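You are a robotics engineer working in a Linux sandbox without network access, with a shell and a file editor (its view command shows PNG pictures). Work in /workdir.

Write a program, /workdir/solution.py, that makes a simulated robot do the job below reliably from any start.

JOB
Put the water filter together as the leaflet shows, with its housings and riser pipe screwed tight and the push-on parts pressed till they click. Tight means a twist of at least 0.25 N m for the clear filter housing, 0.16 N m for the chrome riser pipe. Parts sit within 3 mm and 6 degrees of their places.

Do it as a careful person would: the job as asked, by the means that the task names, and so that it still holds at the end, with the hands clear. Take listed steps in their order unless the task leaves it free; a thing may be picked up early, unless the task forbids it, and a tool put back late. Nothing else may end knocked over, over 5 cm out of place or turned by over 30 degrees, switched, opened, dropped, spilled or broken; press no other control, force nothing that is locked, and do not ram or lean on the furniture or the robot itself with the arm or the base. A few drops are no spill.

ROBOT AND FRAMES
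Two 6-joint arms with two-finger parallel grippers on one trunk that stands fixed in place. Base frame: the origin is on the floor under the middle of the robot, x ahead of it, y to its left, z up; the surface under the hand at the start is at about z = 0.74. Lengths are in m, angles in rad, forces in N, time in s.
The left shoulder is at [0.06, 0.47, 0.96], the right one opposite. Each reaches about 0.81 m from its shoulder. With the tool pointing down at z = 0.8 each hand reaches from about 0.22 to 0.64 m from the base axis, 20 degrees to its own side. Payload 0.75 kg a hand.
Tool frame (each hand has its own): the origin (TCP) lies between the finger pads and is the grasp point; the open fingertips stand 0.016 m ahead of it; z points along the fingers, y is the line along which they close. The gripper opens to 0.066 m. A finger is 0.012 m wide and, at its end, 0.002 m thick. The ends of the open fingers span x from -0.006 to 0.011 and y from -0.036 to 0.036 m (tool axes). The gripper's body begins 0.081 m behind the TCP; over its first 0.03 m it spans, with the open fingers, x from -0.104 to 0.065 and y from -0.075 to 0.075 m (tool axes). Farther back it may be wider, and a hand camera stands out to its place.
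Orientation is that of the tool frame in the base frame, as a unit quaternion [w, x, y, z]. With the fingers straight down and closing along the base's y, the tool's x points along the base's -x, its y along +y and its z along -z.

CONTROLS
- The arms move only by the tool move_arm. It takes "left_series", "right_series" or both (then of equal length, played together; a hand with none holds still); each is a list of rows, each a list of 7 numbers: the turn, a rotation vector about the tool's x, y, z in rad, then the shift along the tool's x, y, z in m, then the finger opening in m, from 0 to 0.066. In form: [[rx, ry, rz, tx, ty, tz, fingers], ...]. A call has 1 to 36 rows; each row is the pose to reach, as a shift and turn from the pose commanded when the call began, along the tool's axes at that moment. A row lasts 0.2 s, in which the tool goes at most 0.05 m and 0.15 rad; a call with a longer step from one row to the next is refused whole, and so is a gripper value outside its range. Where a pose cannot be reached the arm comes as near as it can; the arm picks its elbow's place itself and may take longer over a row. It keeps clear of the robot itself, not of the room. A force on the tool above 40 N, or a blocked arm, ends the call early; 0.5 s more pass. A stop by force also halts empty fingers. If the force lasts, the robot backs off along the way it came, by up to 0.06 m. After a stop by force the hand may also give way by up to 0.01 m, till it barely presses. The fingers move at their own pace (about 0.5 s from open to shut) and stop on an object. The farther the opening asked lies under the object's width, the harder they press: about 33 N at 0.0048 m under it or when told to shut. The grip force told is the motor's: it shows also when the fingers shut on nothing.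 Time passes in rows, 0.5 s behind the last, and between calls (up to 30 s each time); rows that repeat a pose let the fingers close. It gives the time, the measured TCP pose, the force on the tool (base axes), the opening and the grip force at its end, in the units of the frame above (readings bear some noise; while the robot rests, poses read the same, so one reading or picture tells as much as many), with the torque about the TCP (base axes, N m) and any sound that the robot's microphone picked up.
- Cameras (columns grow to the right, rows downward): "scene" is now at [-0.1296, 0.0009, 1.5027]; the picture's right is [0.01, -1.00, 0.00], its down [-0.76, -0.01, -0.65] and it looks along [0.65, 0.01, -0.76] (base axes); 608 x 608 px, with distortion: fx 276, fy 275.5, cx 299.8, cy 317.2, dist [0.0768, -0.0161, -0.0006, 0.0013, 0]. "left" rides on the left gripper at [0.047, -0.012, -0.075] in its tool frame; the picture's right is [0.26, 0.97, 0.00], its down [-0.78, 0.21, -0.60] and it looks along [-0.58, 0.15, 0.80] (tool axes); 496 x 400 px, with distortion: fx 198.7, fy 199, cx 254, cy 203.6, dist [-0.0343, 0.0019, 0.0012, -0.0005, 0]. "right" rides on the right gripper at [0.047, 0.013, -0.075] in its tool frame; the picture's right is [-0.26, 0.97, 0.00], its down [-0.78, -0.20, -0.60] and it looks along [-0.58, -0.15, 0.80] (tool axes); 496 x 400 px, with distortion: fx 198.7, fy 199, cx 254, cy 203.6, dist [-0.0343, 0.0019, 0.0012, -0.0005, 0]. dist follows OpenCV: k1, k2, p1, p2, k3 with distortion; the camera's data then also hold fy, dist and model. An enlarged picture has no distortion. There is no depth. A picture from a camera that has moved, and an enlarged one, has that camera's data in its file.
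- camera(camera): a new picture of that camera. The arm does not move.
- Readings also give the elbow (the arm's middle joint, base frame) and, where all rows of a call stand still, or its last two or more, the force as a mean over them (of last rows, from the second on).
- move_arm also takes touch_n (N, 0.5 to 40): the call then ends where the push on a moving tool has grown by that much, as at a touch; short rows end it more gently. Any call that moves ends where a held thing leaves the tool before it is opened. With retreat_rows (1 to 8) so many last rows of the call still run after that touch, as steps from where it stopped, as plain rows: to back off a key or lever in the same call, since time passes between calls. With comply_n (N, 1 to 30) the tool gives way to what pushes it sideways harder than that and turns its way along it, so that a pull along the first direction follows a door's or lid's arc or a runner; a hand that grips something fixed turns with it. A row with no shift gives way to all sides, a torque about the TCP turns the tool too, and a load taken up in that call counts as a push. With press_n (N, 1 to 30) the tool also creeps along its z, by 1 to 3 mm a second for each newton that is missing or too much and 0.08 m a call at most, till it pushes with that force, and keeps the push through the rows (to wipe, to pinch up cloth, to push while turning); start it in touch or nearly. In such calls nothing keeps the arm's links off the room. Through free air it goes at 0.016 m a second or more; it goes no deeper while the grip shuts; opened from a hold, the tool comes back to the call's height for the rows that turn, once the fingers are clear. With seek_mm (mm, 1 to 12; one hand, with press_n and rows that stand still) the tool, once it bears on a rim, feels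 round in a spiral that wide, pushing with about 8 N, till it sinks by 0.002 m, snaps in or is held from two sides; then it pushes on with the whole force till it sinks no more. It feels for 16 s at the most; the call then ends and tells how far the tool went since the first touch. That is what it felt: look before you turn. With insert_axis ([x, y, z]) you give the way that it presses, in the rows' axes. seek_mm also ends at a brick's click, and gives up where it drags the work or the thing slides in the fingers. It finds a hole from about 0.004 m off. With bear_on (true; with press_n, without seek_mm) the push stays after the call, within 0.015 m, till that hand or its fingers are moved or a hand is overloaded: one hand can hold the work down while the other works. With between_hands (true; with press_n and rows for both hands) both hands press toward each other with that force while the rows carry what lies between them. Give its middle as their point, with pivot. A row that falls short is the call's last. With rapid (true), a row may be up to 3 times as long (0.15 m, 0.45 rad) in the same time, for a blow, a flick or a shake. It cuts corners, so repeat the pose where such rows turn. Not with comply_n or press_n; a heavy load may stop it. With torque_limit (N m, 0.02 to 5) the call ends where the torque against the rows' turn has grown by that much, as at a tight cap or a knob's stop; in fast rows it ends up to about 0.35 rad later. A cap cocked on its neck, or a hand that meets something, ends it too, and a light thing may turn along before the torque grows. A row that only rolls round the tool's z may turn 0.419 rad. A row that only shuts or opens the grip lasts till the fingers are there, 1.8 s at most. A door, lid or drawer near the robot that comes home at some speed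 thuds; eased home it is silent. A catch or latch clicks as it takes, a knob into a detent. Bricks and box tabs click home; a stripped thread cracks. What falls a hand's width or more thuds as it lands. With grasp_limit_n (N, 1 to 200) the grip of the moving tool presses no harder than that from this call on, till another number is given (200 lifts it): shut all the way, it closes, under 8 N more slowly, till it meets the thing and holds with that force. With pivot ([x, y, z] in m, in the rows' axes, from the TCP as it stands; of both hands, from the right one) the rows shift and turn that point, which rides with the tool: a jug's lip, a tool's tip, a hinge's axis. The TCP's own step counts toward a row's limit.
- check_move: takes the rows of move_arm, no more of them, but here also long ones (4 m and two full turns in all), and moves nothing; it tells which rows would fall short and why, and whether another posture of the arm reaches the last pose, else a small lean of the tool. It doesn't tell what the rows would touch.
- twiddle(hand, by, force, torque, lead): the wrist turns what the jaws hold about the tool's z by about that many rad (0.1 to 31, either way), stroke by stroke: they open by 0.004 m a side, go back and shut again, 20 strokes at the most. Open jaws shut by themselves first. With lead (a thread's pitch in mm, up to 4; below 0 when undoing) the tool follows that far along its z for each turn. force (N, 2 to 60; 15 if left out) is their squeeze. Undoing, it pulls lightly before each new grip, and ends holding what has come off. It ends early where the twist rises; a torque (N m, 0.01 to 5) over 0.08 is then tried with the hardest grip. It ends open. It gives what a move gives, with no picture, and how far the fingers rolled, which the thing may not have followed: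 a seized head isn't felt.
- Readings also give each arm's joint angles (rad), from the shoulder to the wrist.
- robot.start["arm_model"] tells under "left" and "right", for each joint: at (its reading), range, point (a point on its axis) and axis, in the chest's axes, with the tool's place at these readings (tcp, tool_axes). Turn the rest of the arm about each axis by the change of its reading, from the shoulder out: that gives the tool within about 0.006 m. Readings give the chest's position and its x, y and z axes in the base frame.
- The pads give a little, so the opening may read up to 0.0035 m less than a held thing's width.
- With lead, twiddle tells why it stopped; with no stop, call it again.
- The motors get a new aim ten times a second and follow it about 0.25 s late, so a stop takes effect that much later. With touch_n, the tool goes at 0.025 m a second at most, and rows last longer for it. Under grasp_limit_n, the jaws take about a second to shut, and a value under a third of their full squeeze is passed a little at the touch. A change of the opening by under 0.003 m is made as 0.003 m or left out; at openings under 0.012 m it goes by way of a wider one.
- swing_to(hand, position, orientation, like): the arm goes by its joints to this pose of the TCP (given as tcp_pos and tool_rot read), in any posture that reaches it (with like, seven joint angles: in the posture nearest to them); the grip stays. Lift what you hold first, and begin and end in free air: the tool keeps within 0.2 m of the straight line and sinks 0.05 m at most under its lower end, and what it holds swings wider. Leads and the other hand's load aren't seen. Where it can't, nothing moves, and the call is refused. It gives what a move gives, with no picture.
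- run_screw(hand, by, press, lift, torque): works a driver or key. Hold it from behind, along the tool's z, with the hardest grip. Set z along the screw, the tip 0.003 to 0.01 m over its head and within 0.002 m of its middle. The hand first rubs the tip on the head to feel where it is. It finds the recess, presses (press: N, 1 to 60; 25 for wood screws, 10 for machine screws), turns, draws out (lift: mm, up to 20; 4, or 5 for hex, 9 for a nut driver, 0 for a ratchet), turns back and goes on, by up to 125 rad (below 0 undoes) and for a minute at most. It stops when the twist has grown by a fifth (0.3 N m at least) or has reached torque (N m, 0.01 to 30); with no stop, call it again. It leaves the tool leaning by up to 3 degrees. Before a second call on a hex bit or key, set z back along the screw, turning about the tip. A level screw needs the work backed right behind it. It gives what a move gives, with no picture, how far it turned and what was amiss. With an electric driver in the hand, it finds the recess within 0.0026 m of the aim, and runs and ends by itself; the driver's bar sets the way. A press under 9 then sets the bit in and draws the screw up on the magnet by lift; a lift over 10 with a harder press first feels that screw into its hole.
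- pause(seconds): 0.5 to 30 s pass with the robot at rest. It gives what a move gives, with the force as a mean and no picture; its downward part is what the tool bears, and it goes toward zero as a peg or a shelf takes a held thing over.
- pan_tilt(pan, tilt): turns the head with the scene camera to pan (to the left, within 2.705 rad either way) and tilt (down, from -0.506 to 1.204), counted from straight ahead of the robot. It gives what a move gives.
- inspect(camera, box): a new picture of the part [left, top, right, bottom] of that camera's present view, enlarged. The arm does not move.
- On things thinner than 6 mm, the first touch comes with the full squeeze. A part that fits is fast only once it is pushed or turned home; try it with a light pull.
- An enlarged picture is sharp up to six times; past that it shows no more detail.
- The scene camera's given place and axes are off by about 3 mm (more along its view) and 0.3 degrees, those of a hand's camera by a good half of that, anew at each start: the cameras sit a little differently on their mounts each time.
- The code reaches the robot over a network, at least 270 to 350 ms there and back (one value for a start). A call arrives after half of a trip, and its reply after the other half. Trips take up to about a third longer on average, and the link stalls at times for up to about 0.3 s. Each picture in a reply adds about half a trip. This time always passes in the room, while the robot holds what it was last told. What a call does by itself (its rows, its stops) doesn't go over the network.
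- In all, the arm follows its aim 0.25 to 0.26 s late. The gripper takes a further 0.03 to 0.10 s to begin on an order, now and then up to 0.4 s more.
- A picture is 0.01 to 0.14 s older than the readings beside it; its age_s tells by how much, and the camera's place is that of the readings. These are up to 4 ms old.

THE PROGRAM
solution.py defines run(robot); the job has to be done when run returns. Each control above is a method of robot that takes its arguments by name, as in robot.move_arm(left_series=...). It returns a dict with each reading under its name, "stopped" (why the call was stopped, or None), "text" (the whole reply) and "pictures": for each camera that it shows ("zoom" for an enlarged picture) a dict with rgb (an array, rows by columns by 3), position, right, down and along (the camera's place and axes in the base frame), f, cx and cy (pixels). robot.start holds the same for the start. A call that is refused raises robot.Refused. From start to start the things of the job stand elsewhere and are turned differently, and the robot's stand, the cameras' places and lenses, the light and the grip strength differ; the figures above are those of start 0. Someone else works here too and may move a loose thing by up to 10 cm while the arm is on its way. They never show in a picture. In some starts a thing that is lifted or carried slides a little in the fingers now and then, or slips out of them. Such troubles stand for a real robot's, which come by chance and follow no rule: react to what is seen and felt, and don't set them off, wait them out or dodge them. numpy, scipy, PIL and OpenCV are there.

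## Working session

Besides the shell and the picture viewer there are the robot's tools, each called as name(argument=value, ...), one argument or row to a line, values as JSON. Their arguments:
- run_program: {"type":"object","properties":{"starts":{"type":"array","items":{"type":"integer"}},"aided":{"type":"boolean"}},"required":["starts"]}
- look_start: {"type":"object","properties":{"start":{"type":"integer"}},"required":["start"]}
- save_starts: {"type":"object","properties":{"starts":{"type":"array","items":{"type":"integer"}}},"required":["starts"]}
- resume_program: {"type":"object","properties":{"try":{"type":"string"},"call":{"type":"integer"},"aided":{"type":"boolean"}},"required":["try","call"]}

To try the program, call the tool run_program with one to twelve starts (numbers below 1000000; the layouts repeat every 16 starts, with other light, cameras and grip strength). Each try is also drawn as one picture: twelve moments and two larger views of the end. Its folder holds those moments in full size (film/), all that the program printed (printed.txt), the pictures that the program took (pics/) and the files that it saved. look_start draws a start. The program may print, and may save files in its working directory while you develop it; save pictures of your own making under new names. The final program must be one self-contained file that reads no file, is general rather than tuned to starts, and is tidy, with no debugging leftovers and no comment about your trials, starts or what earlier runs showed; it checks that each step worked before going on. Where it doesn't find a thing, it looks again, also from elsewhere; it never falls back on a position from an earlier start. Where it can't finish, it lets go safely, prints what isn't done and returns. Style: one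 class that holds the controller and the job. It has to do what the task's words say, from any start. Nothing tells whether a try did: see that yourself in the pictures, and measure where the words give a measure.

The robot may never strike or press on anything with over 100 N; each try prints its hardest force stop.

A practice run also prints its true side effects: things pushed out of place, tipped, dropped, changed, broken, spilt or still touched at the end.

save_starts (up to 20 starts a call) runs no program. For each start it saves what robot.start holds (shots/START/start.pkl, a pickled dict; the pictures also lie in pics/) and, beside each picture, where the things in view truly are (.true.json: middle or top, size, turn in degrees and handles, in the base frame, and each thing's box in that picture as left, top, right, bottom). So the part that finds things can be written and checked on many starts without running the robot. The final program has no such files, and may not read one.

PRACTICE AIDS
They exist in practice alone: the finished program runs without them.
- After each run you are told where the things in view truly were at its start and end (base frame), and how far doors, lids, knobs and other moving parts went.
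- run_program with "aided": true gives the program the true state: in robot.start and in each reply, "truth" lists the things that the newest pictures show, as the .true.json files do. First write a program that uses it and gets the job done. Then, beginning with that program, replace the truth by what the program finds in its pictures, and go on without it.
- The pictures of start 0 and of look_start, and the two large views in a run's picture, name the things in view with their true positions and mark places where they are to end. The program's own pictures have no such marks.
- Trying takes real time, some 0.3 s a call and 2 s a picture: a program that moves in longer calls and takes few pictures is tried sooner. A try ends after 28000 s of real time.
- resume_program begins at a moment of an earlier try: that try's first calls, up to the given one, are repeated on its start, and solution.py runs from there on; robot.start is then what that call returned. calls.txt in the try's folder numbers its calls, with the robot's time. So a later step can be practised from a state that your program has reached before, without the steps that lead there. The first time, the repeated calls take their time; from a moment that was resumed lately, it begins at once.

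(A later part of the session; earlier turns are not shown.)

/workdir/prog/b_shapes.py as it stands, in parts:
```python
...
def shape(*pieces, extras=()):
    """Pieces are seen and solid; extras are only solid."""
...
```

run_program(
  starts=[83,84,85,86,87,88,89,90,91,92],
  aided=false,
)

```text
start 83: the program ran to its end; ended at 2309 s after 1312 calls; force stops 0; side effects: none; picture: runs/056_start83/film.png
truly, at the start (base frame, m): white filter base middle [0.57, -0.076, 0.764], turned 25.0 degrees; red seal ring middle [0.496, 0.364, 0.757], turned 78.0 degrees; white sediment cartridge middle [0.674, -0.414, 0.788], turned -72.0 degrees; red seal ring middle [0.479, 0.287, 0.757], turned 78.0 degrees; black carbon cartridge middle [0.811, -0.38, 0.78], turned -66.0 degrees; red seal ring middle [0.463, 0.211, 0.757], turned 78.0 degrees; green mineral cartridge middle [0.665, -0.345, 0.788], turned 172.0 degrees; clear filter housing middle [0.608, 0.352, 0.776], turned -76.0 degrees; clear filter housing middle [0.606, 0.26, 0.793], turned 78.0 degrees; clear filter housing middle [0.565, 0.195, 0.774], turned 15.0 degrees; chrome riser pipe middle [0.51, -0.252, 0.759], turned 135.0 degrees; chrome swivel spout middle [0.431, -0.435, 0.758], turned -137.0 degrees; blue tap knob middle [0.48, -0.32, 0.756], turned 158.0 degrees; orange hose connector middle [0.605, -0.361, 0.757], turned 47.0 degrees; beige cartridge board middle [0.555, -0.332, 0.751], turned -90.0 degrees
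truly, at the end (base frame, m): white filter base middle [0.514, -0.011, 0.764], turned 56.0 degrees; white sediment cartridge middle [0.47, -0.076, 0.81], turned -15.0 degrees; red seal ring middle [0.513, -0.011, 0.772], turned -13.0 degrees; black carbon cartridge middle [0.514, -0.011, 0.81], turned -56.0 degrees; red seal ring middle [0.558, 0.053, 0.772], turned 70.0 degrees; green mineral cartridge middle [0.558, 0.053, 0.81], turned -85.0 degrees; clear filter housing middle [0.47, -0.076, 0.819], turned 129.0 degrees; clear filter housing middle [0.514, -0.011, 0.819], turned -17.0 degrees; clear filter housing middle [0.558, 0.053, 0.819], turned 114.0 degrees; chrome riser pipe middle [0.592, 0.103, 0.814], turned 110.0 degrees; chrome swivel spout middle [0.612, 0.089, 0.865], turned 56.0 degrees; blue tap knob middle [0.592, 0.103, 0.882], turned 9.0 degrees; orange hose connector middle [0.437, -0.124, 0.794], turned -163.0 degrees
The water filter is assembled.

start 84: the program ran to its end; ended at 2028 s after 1186 calls; force stops 0; side effects: none; picture: runs/056_start84/film.png
truly, at the start (base frame, m): white filter base middle [0.535, -0.057, 0.764], turned -168.0 degrees; red seal ring middle [0.398, 0.327, 0.757], turned 90.0 degrees; white sediment cartridge middle [0.566, -0.345, 0.788], turned -151.0 degrees; red seal ring middle [0.398, 0.249, 0.757], turned 90.0 degrees; black carbon cartridge middle [0.608, -0.468, 0.788], turned -157.0 degrees; red seal ring middle [0.399, 0.171, 0.757], turned 90.0 degrees; green mineral cartridge middle [0.681, -0.245, 0.78], turned 32.0 degrees; clear filter housing middle [0.528, 0.328, 0.793], turned 90.0 degrees; clear filter housing middle [0.528, 0.25, 0.793], turned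 90.0 degrees; clear filter housing middle [0.529, 0.172, 0.793], turned 90.0 degrees; chrome riser pipe middle [0.517, -0.285, 0.761], turned 74.0 degrees; chrome swivel spout middle [0.489, -0.456, 0.757], turned 164.0 degrees; blue tap knob middle [0.372, -0.392, 0.756], turned 168.0 degrees; orange hose connector middle [0.446, -0.384, 0.757], turned -71.0 degrees; beige cartridge board middle [0.49, -0.372, 0.751], turned -92.0 degrees; green housing board middle [0.468, 0.249, 0.747], turned -90.0 degrees
truly, at the end (base frame, m): white filter base middle [0.507, 0.001, 0.764], turned -143.0 degrees; red seal ring middle [0.57, 0.047, 0.772], turned -1.0 degrees; white sediment cartridge middle [0.57, 0.048, 0.81], turned -160.0 degrees; red seal ring middle [0.507, 0.002, 0.772], turned 26.0 degrees; black carbon cartridge middle [0.507, 0.001, 0.81], turned -166.0 degrees; red seal ring middle [0.444, -0.045, 0.772], turned 69.0 degrees; green mineral cartridge middle [0.446, -0.046, 0.81], turned 9.0 degrees; clear filter housing middle [0.507, 0.001, 0.819], turned 153.0 degrees; clear filter housing middle [0.445, -0.046, 0.819], turned 11.0 degrees; clear filter housing middle [0.57, 0.048, 0.819], turned -17.0 degrees; chrome riser pipe middle [0.397, -0.082, 0.814], turned 179.0 degrees; chrome swivel spout middle [0.383, -0.063, 0.865], turned -144.0 degrees; blue tap knob middle [0.397, -0.082, 0.882], turned 69.0 degrees; orange hose connector middle [0.616, 0.083, 0.794], turned 125.0 degrees
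The water filter is assembled.

start 85: the program ran to its end; ended at 2277 s after 1353 calls; force stops 1, the hardest at 40 N; side effects: none; picture: runs/056_start85/film.png
truly, at the start (base frame, m): white filter base middle [0.533, 0.02, 0.764], turned 172.0 degrees; red seal ring middle [0.41, 0.338, 0.757], turned 98.0 degrees; white sediment cartridge middle [0.794, -0.376, 0.78], turned -6.0 degrees; red seal ring middle [0.42, 0.261, 0.757], turned 98.0 degrees; black carbon cartridge middle [0.687, -0.308, 0.78], turned -133.0 degrees; red seal ring middle [0.43, 0.184, 0.757], turned 98.0 degrees; green mineral cartridge middle [0.674, -0.238, 0.78], turned -116.0 degrees; clear filter housing middle [0.516, 0.336, 0.774], turned -21.0 degrees; clear filter housing middle [0.549, 0.278, 0.793], turned 98.0 degrees; clear filter housing middle [0.559, 0.201, 0.793], turned 98.0 degrees; chrome riser pipe middle [0.526, -0.259, 0.759], turned -140.0 degrees; chrome swivel spout middle [0.356, -0.383, 0.757], turned 68.0 degrees; blue tap knob middle [0.417, -0.214, 0.756], turned 17.0 degrees; orange hose connector middle [0.375, -0.432, 0.76], turned -5.0 degrees; beige cartridge board middle [0.476, -0.321, 0.751], turned -94.0 degrees; green housing board middle [0.489, 0.27, 0.747], turned -82.0 degrees
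truly, at the end (base frame, m): white filter base middle [0.511, -0.027, 0.764], turned 143.0 degrees; red seal ring middle [0.573, -0.073, 0.772], turned 49.0 degrees; white sediment cartridge middle [0.573, -0.073, 0.81], turned 78.0 degrees; red seal ring middle [0.448, 0.021, 0.772], turned 59.0 degrees; black carbon cartridge middle [0.511, -0.026, 0.81], turned -110.0 degrees; red seal ring middle [0.511, -0.027, 0.772], turned 43.0 degrees; green mineral cartridge middle [0.449, 0.02, 0.81], turned -123.0 degrees; clear filter housing middle [0.573, -0.074, 0.819], turned 157.0 degrees; clear filter housing middle [0.449, 0.021, 0.819], turned 11.0 degrees; clear filter housing middle [0.511, -0.027, 0.819], turned -36.0 degrees; chrome riser pipe middle [0.401, 0.057, 0.814], turned -176.0 degrees; chrome swivel spout middle [0.416, 0.076, 0.865], turned 142.0 degrees; blue tap knob middle [0.401, 0.057, 0.882], turned 68.0 degrees; orange hose connector middle [0.619, -0.109, 0.794], turned -116.0 degrees
Trying again: stopped in row 1 (left hand): the force on the tool passed its limit at 40 N (the readings are from after the stop); the commanded pose is now the measured one.
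The water filter is assembled.

start 86: the program ran to its end; ended at 1267 s after 766 calls; force stops 0; side effects: none; picture: runs/056_start86/film.png
truly, at the start (base frame, m): white filter base middle [0.372, 0.029, 0.764], turned -112.0 degrees; red seal ring middle [0.299, 0.423, 0.757], turned 88.0 degrees; white sediment cartridge middle [0.485, -0.203, 0.788], turned 96.0 degrees; red seal ring middle [0.297, 0.345, 0.757], turned 88.0 degrees; black carbon cartridge middle [0.583, -0.177, 0.78], turned 4.0 degrees; red seal ring middle [0.294, 0.267, 0.757], turned 88.0 degrees; green mineral cartridge middle [0.508, -0.128, 0.78], turned -63.0 degrees; clear filter housing middle [0.429, 0.419, 0.793], turned 88.0 degrees; clear filter housing middle [0.427, 0.341, 0.793], turned 88.0 degrees; clear filter housing middle [0.424, 0.263, 0.793], turned 88.0 degrees; chrome riser pipe middle [0.328, -0.297, 0.759], turned 53.0 degrees; chrome swivel spout middle [0.383, -0.248, 0.757], turned -38.0 degrees; blue tap knob middle [0.375, -0.395, 0.756], turned 9.0 degrees; orange hose connector middle [0.399, -0.307, 0.757], turned 154.0 degrees; beige cartridge board middle [0.359, -0.293, 0.751], turned -89.0 degrees; green housing board middle [0.367, 0.343, 0.747], turned -92.0 degrees
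truly, at the end (base frame, m): white filter base middle [0.372, 0.029, 0.764], turned -112.0 degrees; red seal ring middle [0.372, 0.029, 0.772], turned -130.0 degrees; white sediment cartridge middle [0.401, 0.102, 0.81], turned 58.0 degrees; red seal ring middle [0.4, 0.101, 0.772], turned -146.0 degrees; black carbon cartridge middle [0.371, 0.029, 0.81], turned 27.0 degrees; red seal ring middle [0.342, -0.044, 0.772], turned 3.0 degrees; green mineral cartridge middle [0.343, -0.043, 0.81], turned 65.0 degrees; clear filter housing middle [0.342, -0.043, 0.819], turned -29.0 degrees; clear filter housing middle [0.372, 0.029, 0.819], turned -103.0 degrees; clear filter housing middle [0.401, 0.101, 0.819], turned -48.0 degrees; chrome riser pipe middle [0.329, -0.298, 0.759], turned 16.0 degrees; chrome swivel spout middle [0.383, -0.248, 0.757], turned -38.0 degrees; blue tap knob middle [0.375, -0.395, 0.756], turned 9.0 degrees; orange hose connector middle [0.258, 0.078, 0.749], turned -28.0 degrees
Trying again: the connector isn't where it was.
Trying again: no grasp takes the connector to its seat.
Trying again: no grasp takes the connector to its seat.
Trying again: no grasp takes the connector to its seat.
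Trying again: no grasp takes the connector to its seat.
Trying again: no grasp takes the connector to its seat.
Trying again: no grasp takes the connector to its seat.
Trying again: no grasp takes the connector to its seat.
Trying again: no grasp takes the connector to its seat.
Trying again: no grasp takes the connector to its seat.
Trying again: no grasp takes the connector to its seat.
Trying again: no grasp takes the connector to its seat.
Trying again: no grasp takes the connector to its seat.
Trying again: no grasp takes the connector to its seat.
Trying again: no grasp takes the connector to its seat.
Trying again: no grasp takes the connector to its seat.
Not fitted: connector, riser, spout, knob.

start 87: the program ran to its end; ended at 1982 s after 1147 calls; force stops 0; side effects: none; picture: runs/056_start87/film.png
truly, at the start (base frame, m): white filter base middle [0.488, 0.139, 0.764], turned -174.0 degrees; red seal ring middle [0.355, 0.446, 0.757], turned 85.0 degrees; white sediment cartridge middle [0.712, -0.298, 0.78], turned 47.0 degrees; red seal ring middle [0.349, 0.369, 0.757], turned 85.0 degrees; black carbon cartridge middle [0.567, -0.366, 0.788], turned 8.0 degrees; red seal ring middle [0.343, 0.291, 0.757], turned 85.0 degrees; green mineral cartridge middle [0.641, -0.265, 0.78], turned -38.0 degrees; clear filter housing middle [0.485, 0.436, 0.793], turned 85.0 degrees; clear filter housing middle [0.479, 0.358, 0.793], turned 85.0 degrees; clear filter housing middle [0.472, 0.28, 0.793], turned 85.0 degrees; chrome riser pipe middle [0.461, -0.299, 0.759], turned -98.0 degrees; chrome swivel spout middle [0.405, -0.325, 0.757], turned 104.0 degrees; blue tap knob middle [0.337, -0.388, 0.756], turned 83.0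 degrees; orange hose connector middle [0.442, -0.214, 0.757], turned 117.0 degrees; beige cartridge board middle [0.434, -0.301, 0.751], turned -86.0 degrees; green housing board middle [0.419, 0.363, 0.747], turned -95.0 degrees
truly, at the end (base frame, m): white filter base middle [0.493, 0.093, 0.764], turned -156.0 degrees; red seal ring middle [0.564, 0.125, 0.772], turned 29.0 degrees; white sediment cartridge middle [0.564, 0.125, 0.81], turned 161.0 degrees; red seal ring middle [0.421, 0.062, 0.772], turned -25.0 degrees; black carbon cartridge middle [0.493, 0.094, 0.81], turned 2.0 degrees; red seal ring middle [0.493, 0.094, 0.772], turned 5.0 degrees; green mineral cartridge middle [0.421, 0.062, 0.81], turned -15.0 degrees; clear filter housing middle [0.564, 0.125, 0.819], turned 137.0 degrees; clear filter housing middle [0.493, 0.093, 0.819], turned -31.0 degrees; clear filter housing middle [0.421, 0.062, 0.819], turned -107.0 degrees; chrome riser pipe middle [0.366, 0.038, 0.814], turned 85.0 degrees; chrome swivel spout middle [0.356, 0.06, 0.865], turned -156.0 degrees; blue tap knob middle [0.366, 0.038, 0.882], turned 21.0 degrees; orange hose connector middle [0.618, 0.148, 0.794], turned 88.0 degrees
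The water filter is assembled.

start 88: the program ran to its end; ended at 2017 s after 1155 calls; force stops 0; side effects: none; picture: runs/056_start88/film.png
truly, at the start (base frame, m): white filter base middle [0.48, -0.066, 0.764], turned 160.0 degrees; red seal ring middle [0.38, 0.377, 0.757], turned 82.0 degrees; white sediment cartridge middle [0.704, -0.374, 0.78], turned 69.0 degrees; red seal ring middle [0.369, 0.3, 0.757], turned 82.0 degrees; black carbon cartridge middle [0.629, -0.218, 0.78], turned -23.0 degrees; red seal ring middle [0.359, 0.223, 0.757], turned 82.0 degrees; green mineral cartridge middle [0.654, -0.293, 0.754], turned 95.0 degrees; clear filter housing middle [0.509, 0.36, 0.793], turned 82.0 degrees; clear filter housing middle [0.452, 0.294, 0.774], turned 1.0 degrees; clear filter housing middle [0.487, 0.205, 0.793], turned 82.0 degrees; chrome riser pipe middle [0.476, -0.257, 0.759], turned -146.0 degrees; chrome swivel spout middle [0.404, -0.383, 0.757], turned 97.0 degrees; blue tap knob middle [0.362, -0.278, 0.756], turned 11.0 degrees; orange hose connector middle [0.317, -0.401, 0.757], turned 137.0 degrees; beige cartridge board middle [0.445, -0.325, 0.751], turned -90.0 degrees; green housing board middle [0.439, 0.291, 0.747], turned -98.0 degrees
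truly, at the end (base frame, m): white filter base middle [0.478, -0.07, 0.764], turned 161.0 degrees; red seal ring middle [0.478, -0.07, 0.772], turned -30.0 degrees; white sediment cartridge middle [0.551, -0.095, 0.81], turned 67.0 degrees; red seal ring middle [0.551, -0.095, 0.772], turned -10.0 degrees; black carbon cartridge middle [0.478, -0.07, 0.81], turned -37.0 degrees; red seal ring middle [0.404, -0.045, 0.772], turned 62.0 degrees; green mineral cartridge middle [0.404, -0.045, 0.81], turned -52.0 degrees; clear filter housing middle [0.478, -0.07, 0.819], turned -17.0 degrees; clear filter housing middle [0.551, -0.095, 0.819], turned -36.0 degrees; clear filter housing middle [0.404, -0.045, 0.819], turned -4.0 degrees; chrome riser pipe middle [0.347, -0.026, 0.814], turned -178.0 degrees; chrome swivel spout middle [0.354, -0.003, 0.865], turned 162.0 degrees; blue tap knob middle [0.347, -0.026, 0.882], turned 64.0 degrees
Trying again: a pose is out of the left arm's reach.
The water filter is assembled.

start 89: the program ran to its end; ended at 1950 s after 1101 calls; force stops 0; side effects: none; picture: runs/056_start89/film.png
truly, at the start (base frame, m): white filter base middle [0.447, -0.037, 0.764], turned -23.0 degrees; red seal ring middle [0.375, 0.36, 0.757], turned 83.0 degrees; white sediment cartridge middle [0.644, -0.259, 0.78], turned 7.0 degrees; red seal ring middle [0.366, 0.283, 0.757], turned 83.0 degrees; black carbon cartridge middle [0.525, -0.291, 0.788], turned 69.0 degrees; red seal ring middle [0.356, 0.206, 0.757], turned 83.0 degrees; green mineral cartridge middle [0.669, -0.354, 0.78], turned 101.0 degrees; clear filter housing middle [0.504, 0.344, 0.793], turned 83.0 degrees; clear filter housing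 middle [0.494, 0.267, 0.793], turned 83.0 degrees; clear filter housing middle [0.485, 0.189, 0.793], turned 83.0 degrees; chrome riser pipe middle [0.533, -0.421, 0.76], turned -132.0 degrees; chrome swivel spout middle [0.337, -0.405, 0.757], turned -173.0 degrees; blue tap knob middle [0.461, -0.383, 0.756], turned 17.0 degrees; orange hose connector middle [0.372, -0.256, 0.757], turned 50.0 degrees; beige cartridge board middle [0.431, -0.317, 0.751], turned -91.0 degrees; green housing board middle [0.435, 0.274, 0.747], turned -97.0 degrees
truly, at the end (base frame, m): white filter base middle [0.441, -0.054, 0.764], turned -30.0 degrees; red seal ring middle [0.508, -0.091, 0.772], turned -26.0 degrees; white sediment cartridge middle [0.373, -0.016, 0.81], turned -23.0 degrees; red seal ring middle [0.373, -0.015, 0.772], turned 53.0 degrees; black carbon cartridge middle [0.441, -0.054, 0.81], turned 55.0 degrees; red seal ring middle [0.441, -0.053, 0.772], turned 44.0 degrees; green mineral cartridge middle [0.509, -0.092, 0.81], turned 87.0 degrees; clear filter housing middle [0.441, -0.054, 0.819], turned 123.0 degrees; clear filter housing middle [0.373, -0.015, 0.819], turned -26.0 degrees; clear filter housing middle [0.509, -0.092, 0.819], turned 92.0 degrees; chrome riser pipe middle [0.561, -0.122, 0.814], turned -104.0 degrees; chrome swivel spout middle [0.549, -0.143, 0.865], turned -29.0 degrees; blue tap knob middle [0.561, -0.122, 0.882], turned 17.0 degrees; orange hose connector middle [0.323, 0.014, 0.794], turned 87.0 degrees
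The water filter is assembled.

start 90: the program ran to its end; ended at 2148 s after 1299 calls; force stops 0; side effects: none; picture: runs/056_start90/film.png
truly, at the start (base frame, m): white filter base middle [0.462, 0.039, 0.764], turned 23.0 degrees; red seal ring middle [0.361, 0.455, 0.757], turned 91.0 degrees; white sediment cartridge middle [0.646, -0.173, 0.78], turned 114.0 degrees; red seal ring middle [0.362, 0.377, 0.757], turned 91.0 degrees; black carbon cartridge middle [0.534, -0.128, 0.78], turned -10.0 degrees; red seal ring middle [0.364, 0.299, 0.757], turned 91.0 degrees; green mineral cartridge middle [0.54, -0.208, 0.788], turned 108.0 degrees; clear filter housing middle [0.451, 0.451, 0.774], turned -179.0 degrees; clear filter housing middle [0.462, 0.379, 0.774], turned 163.0 degrees; clear filter housing middle [0.494, 0.301, 0.793], turned 91.0 degrees; chrome riser pipe middle [0.316, -0.314, 0.759], turned -11.0 degrees; chrome swivel spout middle [0.318, -0.409, 0.757], turned -39.0 degrees; blue tap knob middle [0.392, -0.339, 0.756], turned -38.0 degrees; orange hose connector middle [0.319, -0.196, 0.76], turned -174.0 degrees; green housing board middle [0.432, 0.378, 0.747], turned -89.0 degrees; beige cartridge board middle [0.422, -0.311, 0.751], turned -89.0 degrees
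truly, at the end (base frame, m): white filter base middle [0.447, 0.074, 0.764], turned 38.0 degrees; red seal ring middle [0.385, 0.025, 0.772], turned 138.0 degrees; white sediment cartridge middle [0.386, 0.026, 0.81], turned 152.0 degrees; red seal ring middle [0.446, 0.074, 0.772], turned 62.0 degrees; black carbon cartridge middle [0.447, 0.073, 0.81], turned 27.0 degrees; red seal ring middle [0.508, 0.122, 0.772], turned 37.0 degrees; green mineral cartridge middle [0.508, 0.122, 0.81], turned 46.0 degrees; clear filter housing middle [0.447, 0.074, 0.819], turned 138.0 degrees; clear filter housing middle [0.385, 0.026, 0.819], turned -161.0 degrees; clear filter housing middle [0.508, 0.122, 0.819], turned -13.0 degrees; chrome riser pipe middle [0.555, 0.159, 0.814], turned -52.0 degrees; chrome swivel spout middle [0.57, 0.14, 0.865], turned 38.0 degrees; blue tap knob middle [0.555, 0.159, 0.882], turned -120.0 degrees; orange hose connector middle [0.34, -0.01, 0.794], turned -66.0 degrees
Trying again: the housing isn't where it was.
Trying again: stopped in row 5 (right hand): the held thing left the tool; the commanded pose is now the measured one.
The water filter is assembled.

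start 91: the program ran to its end; ended at 1810 s after 1000 calls; force stops 0; side effects: none; picture: runs/056_start91/film.png
truly, at the start (base frame, m): white filter base middle [0.475, 0.081, 0.764], turned -134.0 degrees; red seal ring middle [0.37, 0.479, 0.757], turned 88.0 degrees; white sediment cartridge middle [0.522, -0.192, 0.788], turned 70.0 degrees; red seal ring middle [0.368, 0.401, 0.757], turned 88.0 degrees; black carbon cartridge middle [0.52, -0.305, 0.788], turned -75.0 degrees; red seal ring middle [0.365, 0.323, 0.757], turned 87.0 degrees; green mineral cartridge middle [0.676, -0.268, 0.78], turned 105.0 degrees; clear filter housing middle [0.5, 0.475, 0.793], turned 88.0 degrees; clear filter housing middle [0.498, 0.397, 0.793], turned 88.0 degrees; clear filter housing middle [0.445, 0.338, 0.774], turned 136.0 degrees; chrome riser pipe middle [0.35, -0.314, 0.759], turned -174.0 degrees; chrome swivel spout middle [0.345, -0.22, 0.757], turned -35.0 degrees; blue tap knob middle [0.444, -0.241, 0.756], turned -41.0 degrees; orange hose connector middle [0.533, -0.355, 0.76], turned -9.0 degrees; beige cartridge board middle [0.439, -0.242, 0.751], turned -87.0 degrees; green housing board middle [0.438, 0.399, 0.747], turned -92.0 degrees
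truly, at the end (base frame, m): white filter base middle [0.47, 0.084, 0.764], turned -134.0 degrees; red seal ring middle [0.415, 0.028, 0.772], turned -3.0 degrees; white sediment cartridge middle [0.525, 0.139, 0.81], turned 87.0 degrees; red seal ring middle [0.47, 0.084, 0.772], turned -3.0 degrees; black carbon cartridge middle [0.47, 0.084, 0.81], turned -118.0 degrees; red seal ring middle [0.525, 0.14, 0.772], turned 12.0 degrees; green mineral cartridge middle [0.416, 0.027, 0.81], turned 106.0 degrees; clear filter housing middle [0.525, 0.139, 0.819], turned -49.0 degrees; clear filter housing middle [0.416, 0.028, 0.819], turned -20.0 degrees; clear filter housing middle [0.47, 0.084, 0.819], turned 24.0 degrees; chrome riser pipe middle [0.374, -0.015, 0.814], turned 139.0 degrees; chrome swivel spout middle [0.356, 0.001, 0.865], turned -134.0 degrees; blue tap knob middle [0.374, -0.015, 0.882], turned -26.0 degrees; orange hose connector middle [0.565, 0.181, 0.794], turned 102.0 degrees; green housing board middle [0.438, 0.399, 0.747], turned -92.0 degrees
The water filter is assembled.

start 92: the program ran to its end; ended at 2018 s after 1126 calls; force stops 0; side effects: none; picture: runs/056_start92/film.png
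truly, at the start (base frame, m): white filter base middle [0.476, -0.03, 0.764], turned 163.0 degrees; red seal ring middle [0.35, 0.333, 0.757], turned 100.0 degrees; white sediment cartridge middle [0.692, -0.312, 0.78], turned -151.0 degrees; red seal ring middle [0.364, 0.256, 0.757], turned 100.0 degrees; black carbon cartridge middle [0.541, -0.25, 0.788], turned 48.0 degrees; red seal ring middle [0.378, 0.179, 0.757], turned 100.0 degrees; green mineral cartridge middle [0.648, -0.245, 0.78], turned 109.0 degrees; clear filter housing middle [0.478, 0.356, 0.793], turned 100.0 degrees; clear filter housing middle [0.492, 0.279, 0.793], turned 100.0 degrees; clear filter housing middle [0.471, 0.2, 0.774], turned 150.0 degrees; chrome riser pipe middle [0.316, -0.272, 0.759], turned -55.0 degrees; chrome swivel spout middle [0.46, -0.366, 0.757], turned 81.0 degrees; blue tap knob middle [0.37, -0.215, 0.756], turned -42.0 degrees; orange hose connector middle [0.457, -0.426, 0.76], turned -57.0 degrees; green housing board middle [0.433, 0.268, 0.747], turned -80.0 degrees; beige cartridge board middle [0.415, -0.31, 0.751], turned -87.0 degrees
truly, at the end (base frame, m): white filter base middle [0.474, -0.032, 0.764], turned 163.0 degrees; red seal ring middle [0.549, -0.056, 0.772], turned -15.0 degrees; white sediment cartridge middle [0.549, -0.055, 0.81], turned -123.0 degrees; red seal ring middle [0.474, -0.032, 0.772], turned 50.0 degrees; black carbon cartridge middle [0.475, -0.033, 0.81], turned 91.0 degrees; red seal ring middle [0.4, -0.009, 0.772], turned 10.0 degrees; green mineral cartridge middle [0.4, -0.009, 0.81], turned 91.0 degrees; clear filter housing middle [0.474, -0.032, 0.819], turned 168.0 degrees; clear filter housing middle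 [0.4, -0.009, 0.819], turned 2.0 degrees; clear filter housing middle [0.549, -0.055, 0.819], turned 20.0 degrees; chrome riser pipe middle [0.343, 0.008, 0.814], turned 173.0 degrees; chrome swivel spout middle [0.35, 0.032, 0.865], turned 163.0 degrees; blue tap knob middle [0.343, 0.008, 0.882], turned -30.0 degrees
The water filter is assembled.
```

View /workdir/runs/056_start86/film.png

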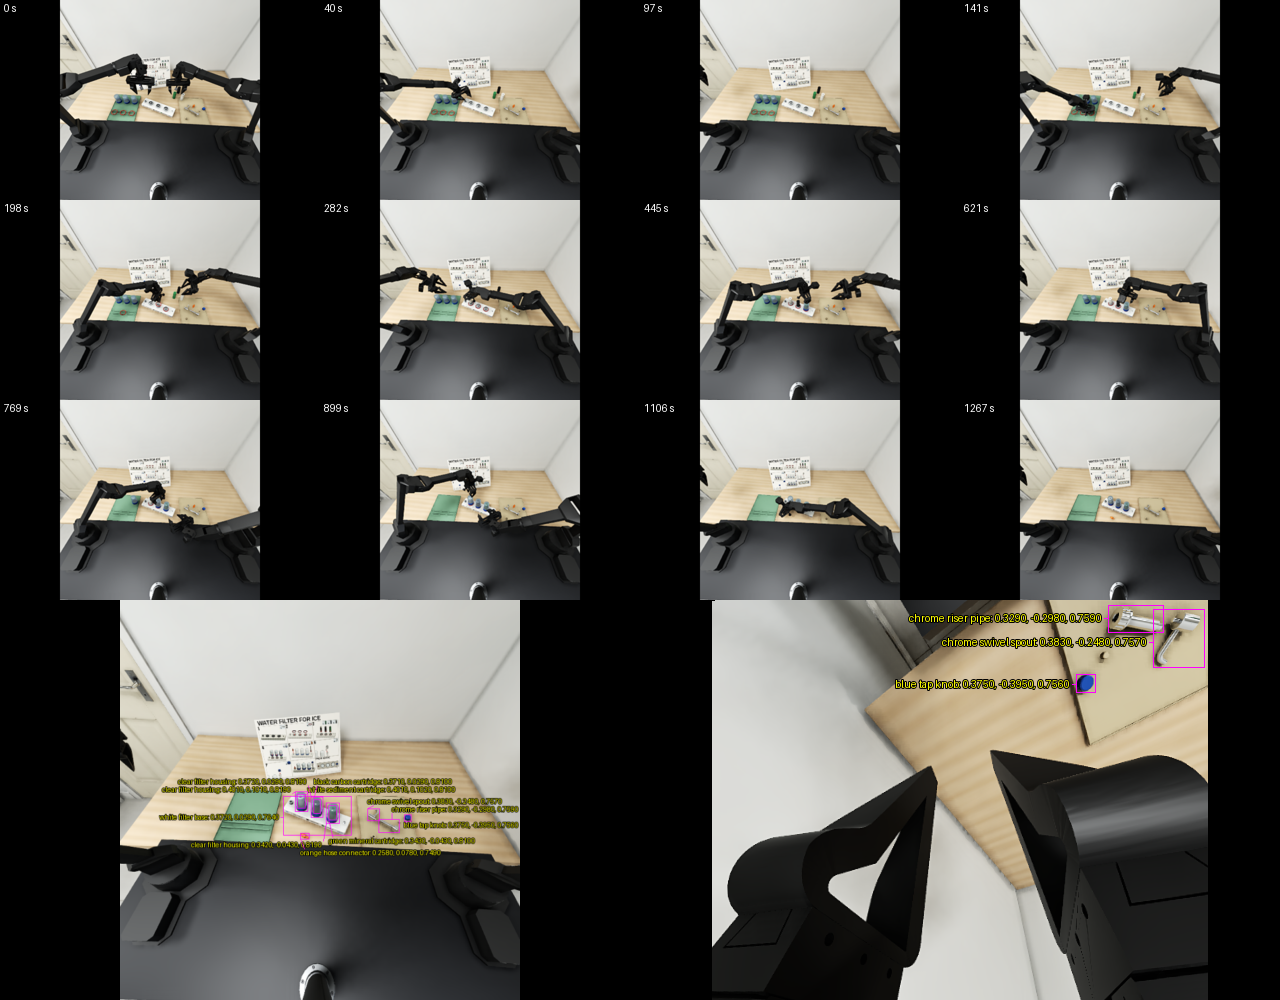

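```bash
cd /workdir; ls runs/056_start86 | head; wc -l runs/056_start86/calls.txt; tail -n 175 runs/056_start86/calls.txt | cut -c1-170 | head -130; cat tmp/conn.py
```

```text
calls.txt
film
film.png
pics
printed.txt
solution.py
766 runs/056_start86/calls.txt
592 1065.2 s move_arm
593 1066.5 s move_arm
594 1067.7 s move_arm
595 1069.0 s move_arm
596 1070.8 s move_arm
597 1071.1 s inspect
598 1071.7 s inspect
599 1072.1 s inspect
600 1079.5 s move_arm
601 1084.1 s move_arm
602 1084.4 s inspect
603 1084.9 s inspect
604 1086.6 s move_arm
605 1087.9 s move_arm
606 1089.3 s move_arm
607 1090.6 s move_arm
608 1091.9 s move_arm
609 1093.1 s move_arm
610 1094.4 s move_arm
611 1096.2 s move_arm
612 1100.8 s move_arm
613 1106.5 s move_arm
614 1106.8 s inspect
615 1107.3 s inspect
616 1108.8 s move_arm
617 1110.1 s move_arm
618 1111.8 s move_arm
619 1113.9 s move_arm
620 1115.7 s move_arm
621 1117.0 s move_arm
622 1118.2 s move_arm
623 1120.0 s move_arm
624 1126.9 s move_arm
625 1131.7 s move_arm
626 1132.0 s inspect
627 1132.5 s inspect
628 1137.7 s move_arm
629 1138.1 s inspect
630 1138.5 s inspect
631 1139.1 s inspect
632 1139.6 s inspect
633 1140.1 s inspect
634 1140.6 s inspect
635 1141.1 s inspect
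636 1141.6 s inspect
637 1144.4 s inspect
638 1149.4 s move_arm
639 1149.7 s inspect
640 1154.3 s move_arm
641 1154.7 s inspect
642 1155.2 s inspect
643 1155.8 s inspect
644 1156.2 s inspect
645 1156.8 s inspect
646 1157.3 s inspect
647 1157.8 s inspect
648 1158.3 s inspect
649 1161.1 s inspect
650 1162.8 s inspect
651 1163.3 s inspect
652 1163.8 s inspect
653 1164.3 s inspect
654 1164.8 s inspect
655 1165.3 s inspect
656 1165.8 s inspect
657 1166.3 s inspect
658 1169.3 s inspect
659 1171.0 s inspect
660 1171.5 s inspect
661 1172.0 s inspect
662 1172.5 s inspect
663 1173.0 s inspect
664 1173.5 s inspect
665 1174.0 s inspect
666 1174.4 s inspect
667 1177.2 s inspect
668 1178.9 s inspect
669 1179.4 s inspect
670 1179.9 s inspect
671 1180.4 s inspect
672 1180.9 s inspect
673 1181.4 s inspect
674 1181.9 s inspect
675 1182.4 s inspect
676 1185.2 s inspect
677 1186.9 s inspect
678 1187.4 s inspect
679 1187.9 s inspect
680 1188.4 s inspect
681 1188.9 s inspect
682 1189.4 s inspect
683 1189.9 s inspect
684 1190.4 s inspect
685 1193.1 s inspect
686 1194.8 s inspect
687 1195.3 s inspect
688 1195.9 s inspect
689 1196.4 s inspect
690 1196.9 s inspect
691 1197.4 s inspect
692 1197.9 s inspect
693 1198.4 s inspect
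694 1201.2 s inspect
695 1202.8 s inspect
696 1203.3 s inspect
697 1203.9 s inspect
698 1204.3 s inspect
699 1204.8 s inspect
700 1205.4 s inspect
701 1205.9 s inspect
702 1206.4 s inspect
703 1209.2 s inspect
704 1210.9 s inspect
705 1211.4 s inspect
706 1211.9 s inspect
707 1212.5 s inspect
708 1212.9 s inspect
709 1213.5 s inspect
710 1214.0 s inspect
711 1214.5 s inspect
712 1217.2 s inspect
713 1218.9 s inspect
714 1219.4 s inspect
715 1219.8 s inspect
716 1220.4 s inspect
717 1220.8 s inspect
718 1221.3 s inspect
719 1221.8 s inspect
720 1222.4 s inspect
721 1225.3 s inspect
import json,glob,sys,cv2,numpy as np,os
# crops of the last pictures that show the connector's seat
def crops(d,p,n=6):
    out=[]
    fs=sorted(glob.glob(d+'/pics/*.json'),key=lambda f:int(os.path.basename(f).split('_')[0]))
    for f in fs[::-1]:
        c=json.load(open(f)); 
        if 'position' not in c: continue
        v=p-np.array(c['position']); z=v@c['along']
        if z<.03: continue
        u=np.array([v@c['right'],v@c['down']])/z*c['f']+[c['cx'],c['cy']]
        im=cv2.imread(f[:-5]+'.png'); h,w=im.shape[:2]; r=.045*c['f']/z
        if not(r*.3<u[0]<w-r*.3 and r*.3<u[1]<h-r*.3) or r<40: continue
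        s=110/r; o=cv2.warpAffine(im,np.array([[s,0,110-s*u[0]],[0,s,110-s*u[1]]]),(220,220))
        cv2.putText(o,os.path.basename(f)[:-9],(2,14),0,.5,(0,0,255),1); out.append(o)
        if len(out)==n: break
    return out
rows=[]
for d,b,y in (('runs/050_start53',(.518,-.04),149),('runs/050_start56',(.478,-.069),161)):
    p=np.array([b[0]-.136*np.cos(np.radians(y)),b[1]-.136*np.sin(np.radians(y)),.794])
    o=crops(d,p,18); o+= [np.zeros((220,220,3),np.uint8)]*(18-len(o))
    rows+=[np.hstack(o[i:i+6]) for i in (0,6,12)]
cv2.imwrite('tmp/conn.png',np.vstack(rows))
```

```bash
cd /workdir && ls runs/056_start86/pics | awk -F_ '$1>=560 && $1<=650' | grep png | tr '\n' ' '; cat tmp/mo.py; python tmp/mo.py tmp/m.png 400 $(ls runs/056_start86/pics/*.png | awk -F/ '{split($4,a,"_"); if (a[1]>=597 && a[1]<=641 && !(a[1]>=629 && a[1]<=637)) print}')
```

```text
567_zoom.png 568_zoom.png 569_zoom.png 571_zoom.png 573_zoom.png 574_zoom.png 593_zoom.png 616_zoom.png 623_zoom.png 624_zoom.png 625_zoom.png import sys,cv2,numpy as np,os
# mo.py out width files... : montage of images, packed in rows
W=int(sys.argv[2]); rows=[[]]
for f in sys.argv[3:]:
    im=cv2.imread(f); cv2.putText(im,'/'.join([f.split('/')[-3][-7:],os.path.basename(f)[:-4]]),(4,14),0,.45,(0,255,255),1)
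    if sum(i.shape[1] for i in rows[-1])+im.shape[1]>W: rows.append([])
    rows[-1].append(im)
out=[]
for r in rows:
    if not r: continue
    h=max(i.shape[0] for i in r); c=np.zeros((h,max(W,sum(i.shape[1] for i in r)),3),np.uint8); x=0
    for i in r: c[:i.shape[0],x:x+i.shape[1]]=i; x+=i.shape[1]
    out.append(c[:,:W])
cv2.imwrite(sys.argv[1],np.vstack(out))
```

```bash
cd /workdir && ls runs/056_start86/pics | grep png | sort -n | tail -40 | tr '\n' ' '; echo; ls runs/056_start86/pics | wc -l; sed -n 560,596p runs/056_start86/calls.txt | tr '\n' ';'; python tmp/mo.py tmp/m.png 1800 runs/056_start86/pics/{567,568,569,571,573,574,593,616,623,624,625}_zoom.png; python -c "
import cv2;print(cv2.imread('/workdir/tmp/m.png').shape)"
```

```text
786_zoom.png 787_zoom.png 788_zoom.png 789_zoom.png 790_zoom.png 791_zoom.png 792_zoom.png 793_zoom.png 794_zoom.png 795_zoom.png 796_zoom.png 797_zoom.png 798_zoom.png 799_zoom.png 800_zoom.png 801_zoom.png 802_zoom.png 803_zoom.png 804_zoom.png 805_zoom.png 806_zoom.png 807_zoom.png 808_zoom.png 809_zoom.png 810_zoom.png 811_zoom.png 812_zoom.png 813_zoom.png 814_zoom.png 815_zoom.png 816_zoom.png 817_zoom.png 818_zoom.png 819_zoom.png 820_zoom.png 821_zoom.png 822_zoom.png 823_zoom.png 824_zoom.png 825_zoom.png 
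654
560 1017.4 s move_arm;561 1017.8 s inspect;562 1020.2 s move_arm;563 1023.1 s move_arm;564 1024.3 s move_arm;565 1025.4 s move_arm;566 1027.2 s move_arm;567 1030.8 s move_arm;568 1031.2 s inspect;569 1031.7 s inspect;570 1032.2 s inspect;571 1034.6 s move_arm;572 1036.2 s move_arm;573 1037.5 s move_arm;574 1039.0 s move_arm;575 1040.2 s move_arm;576 1041.4 s move_arm;577 1042.8 s move_arm;578 1044.0 s move_arm;579 1045.2 s move_arm;580 1046.4 s move_arm;581 1047.7 s move_arm;582 1048.9 s move_arm;583 1050.4 s move_arm;584 1051.6 s move_arm;585 1052.8 s move_arm;586 1057.3 s move_arm;587 1058.9 s move_arm;588 1060.2 s move_arm;589 1061.4 s move_arm;590 1062.5 s move_arm;591 1063.8 s move_arm;592 1065.2 s move_arm;593 1066.5 s move_arm;594 1067.7 s move_arm;595 1069.0 s move_arm;596 1070.8 s move_arm;(2432, 1800, 3)
```

```bash
cd /workdir && cat runs/056_start86/pics/825_zoom.json | head -c 600; echo; ls runs/056_start86/pics | grep png | sort -n | awk -F_ '$1>=600 && $1<=705' | tr '\n' ' '; echo; grep inspect runs/056_start86/calls.txt | awk '{print $1}' | awk '$1>=540 && $1<=645' | tr '\n' ' '
```

```text
{"position": [-0.1339, 0.0032, 1.4969], "right": [0.0437, -0.999, 0.0], "down": [-0.8077, -0.0353, -0.5886], "along": [0.588, 0.0257, -0.8085], "f": 1389.4, "cx": 312.9, "cy": 252.1, "age_s": 0.039}
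616_zoom.png 623_zoom.png 624_zoom.png 625_zoom.png 653_zoom.png 654_zoom.png 655_zoom.png 658_zoom.png 659_zoom.png 671_zoom.png 672_zoom.png 683_zoom.png 684_zoom.png 686_zoom.png 687_zoom.png 688_zoom.png 689_zoom.png 690_zoom.png 691_zoom.png 692_zoom.png 693_zoom.png 694_zoom.png 696_zoom.png 698_zoom.png 699_zoom.png 700_zoom.png 701_zoom.png 702_zoom.png 703_zoom.png 704_zoom.png 705_zoom.png 
561 568 569 570 597 598 599 602 603 614 615 626 627 629 630 631 632 633 634 635 636 637 639 641 642 643 644 645 
```

```bash
cd /workdir && python - <<'E'
import cv2,numpy as np
ims=[]
for n in (653,654,658,659,671,672,683,684,696,698):
    im=cv2.imread(f'runs/056_start86/pics/{n}_zoom.png'); s=400/im.shape[0]; im=cv2.resize(im,None,fx=s,fy=s); c=np.zeros((400,420,3),np.uint8); w=min(420,im.shape[1]); o=(im.shape[1]-w)//2; c[:,:w]=im[:,o:o+w]; cv2.putText(c,str(n),(4,16),0,.6,(0,0,255),2); ims.append(c)
ims+= [np.zeros_like(ims[0])]*2
cv2.imwrite('tmp/m.png',np.vstack([np.hstack(ims[i:i+4]) for i in (0,4,8)]))
E
```

```text
(no output)
```

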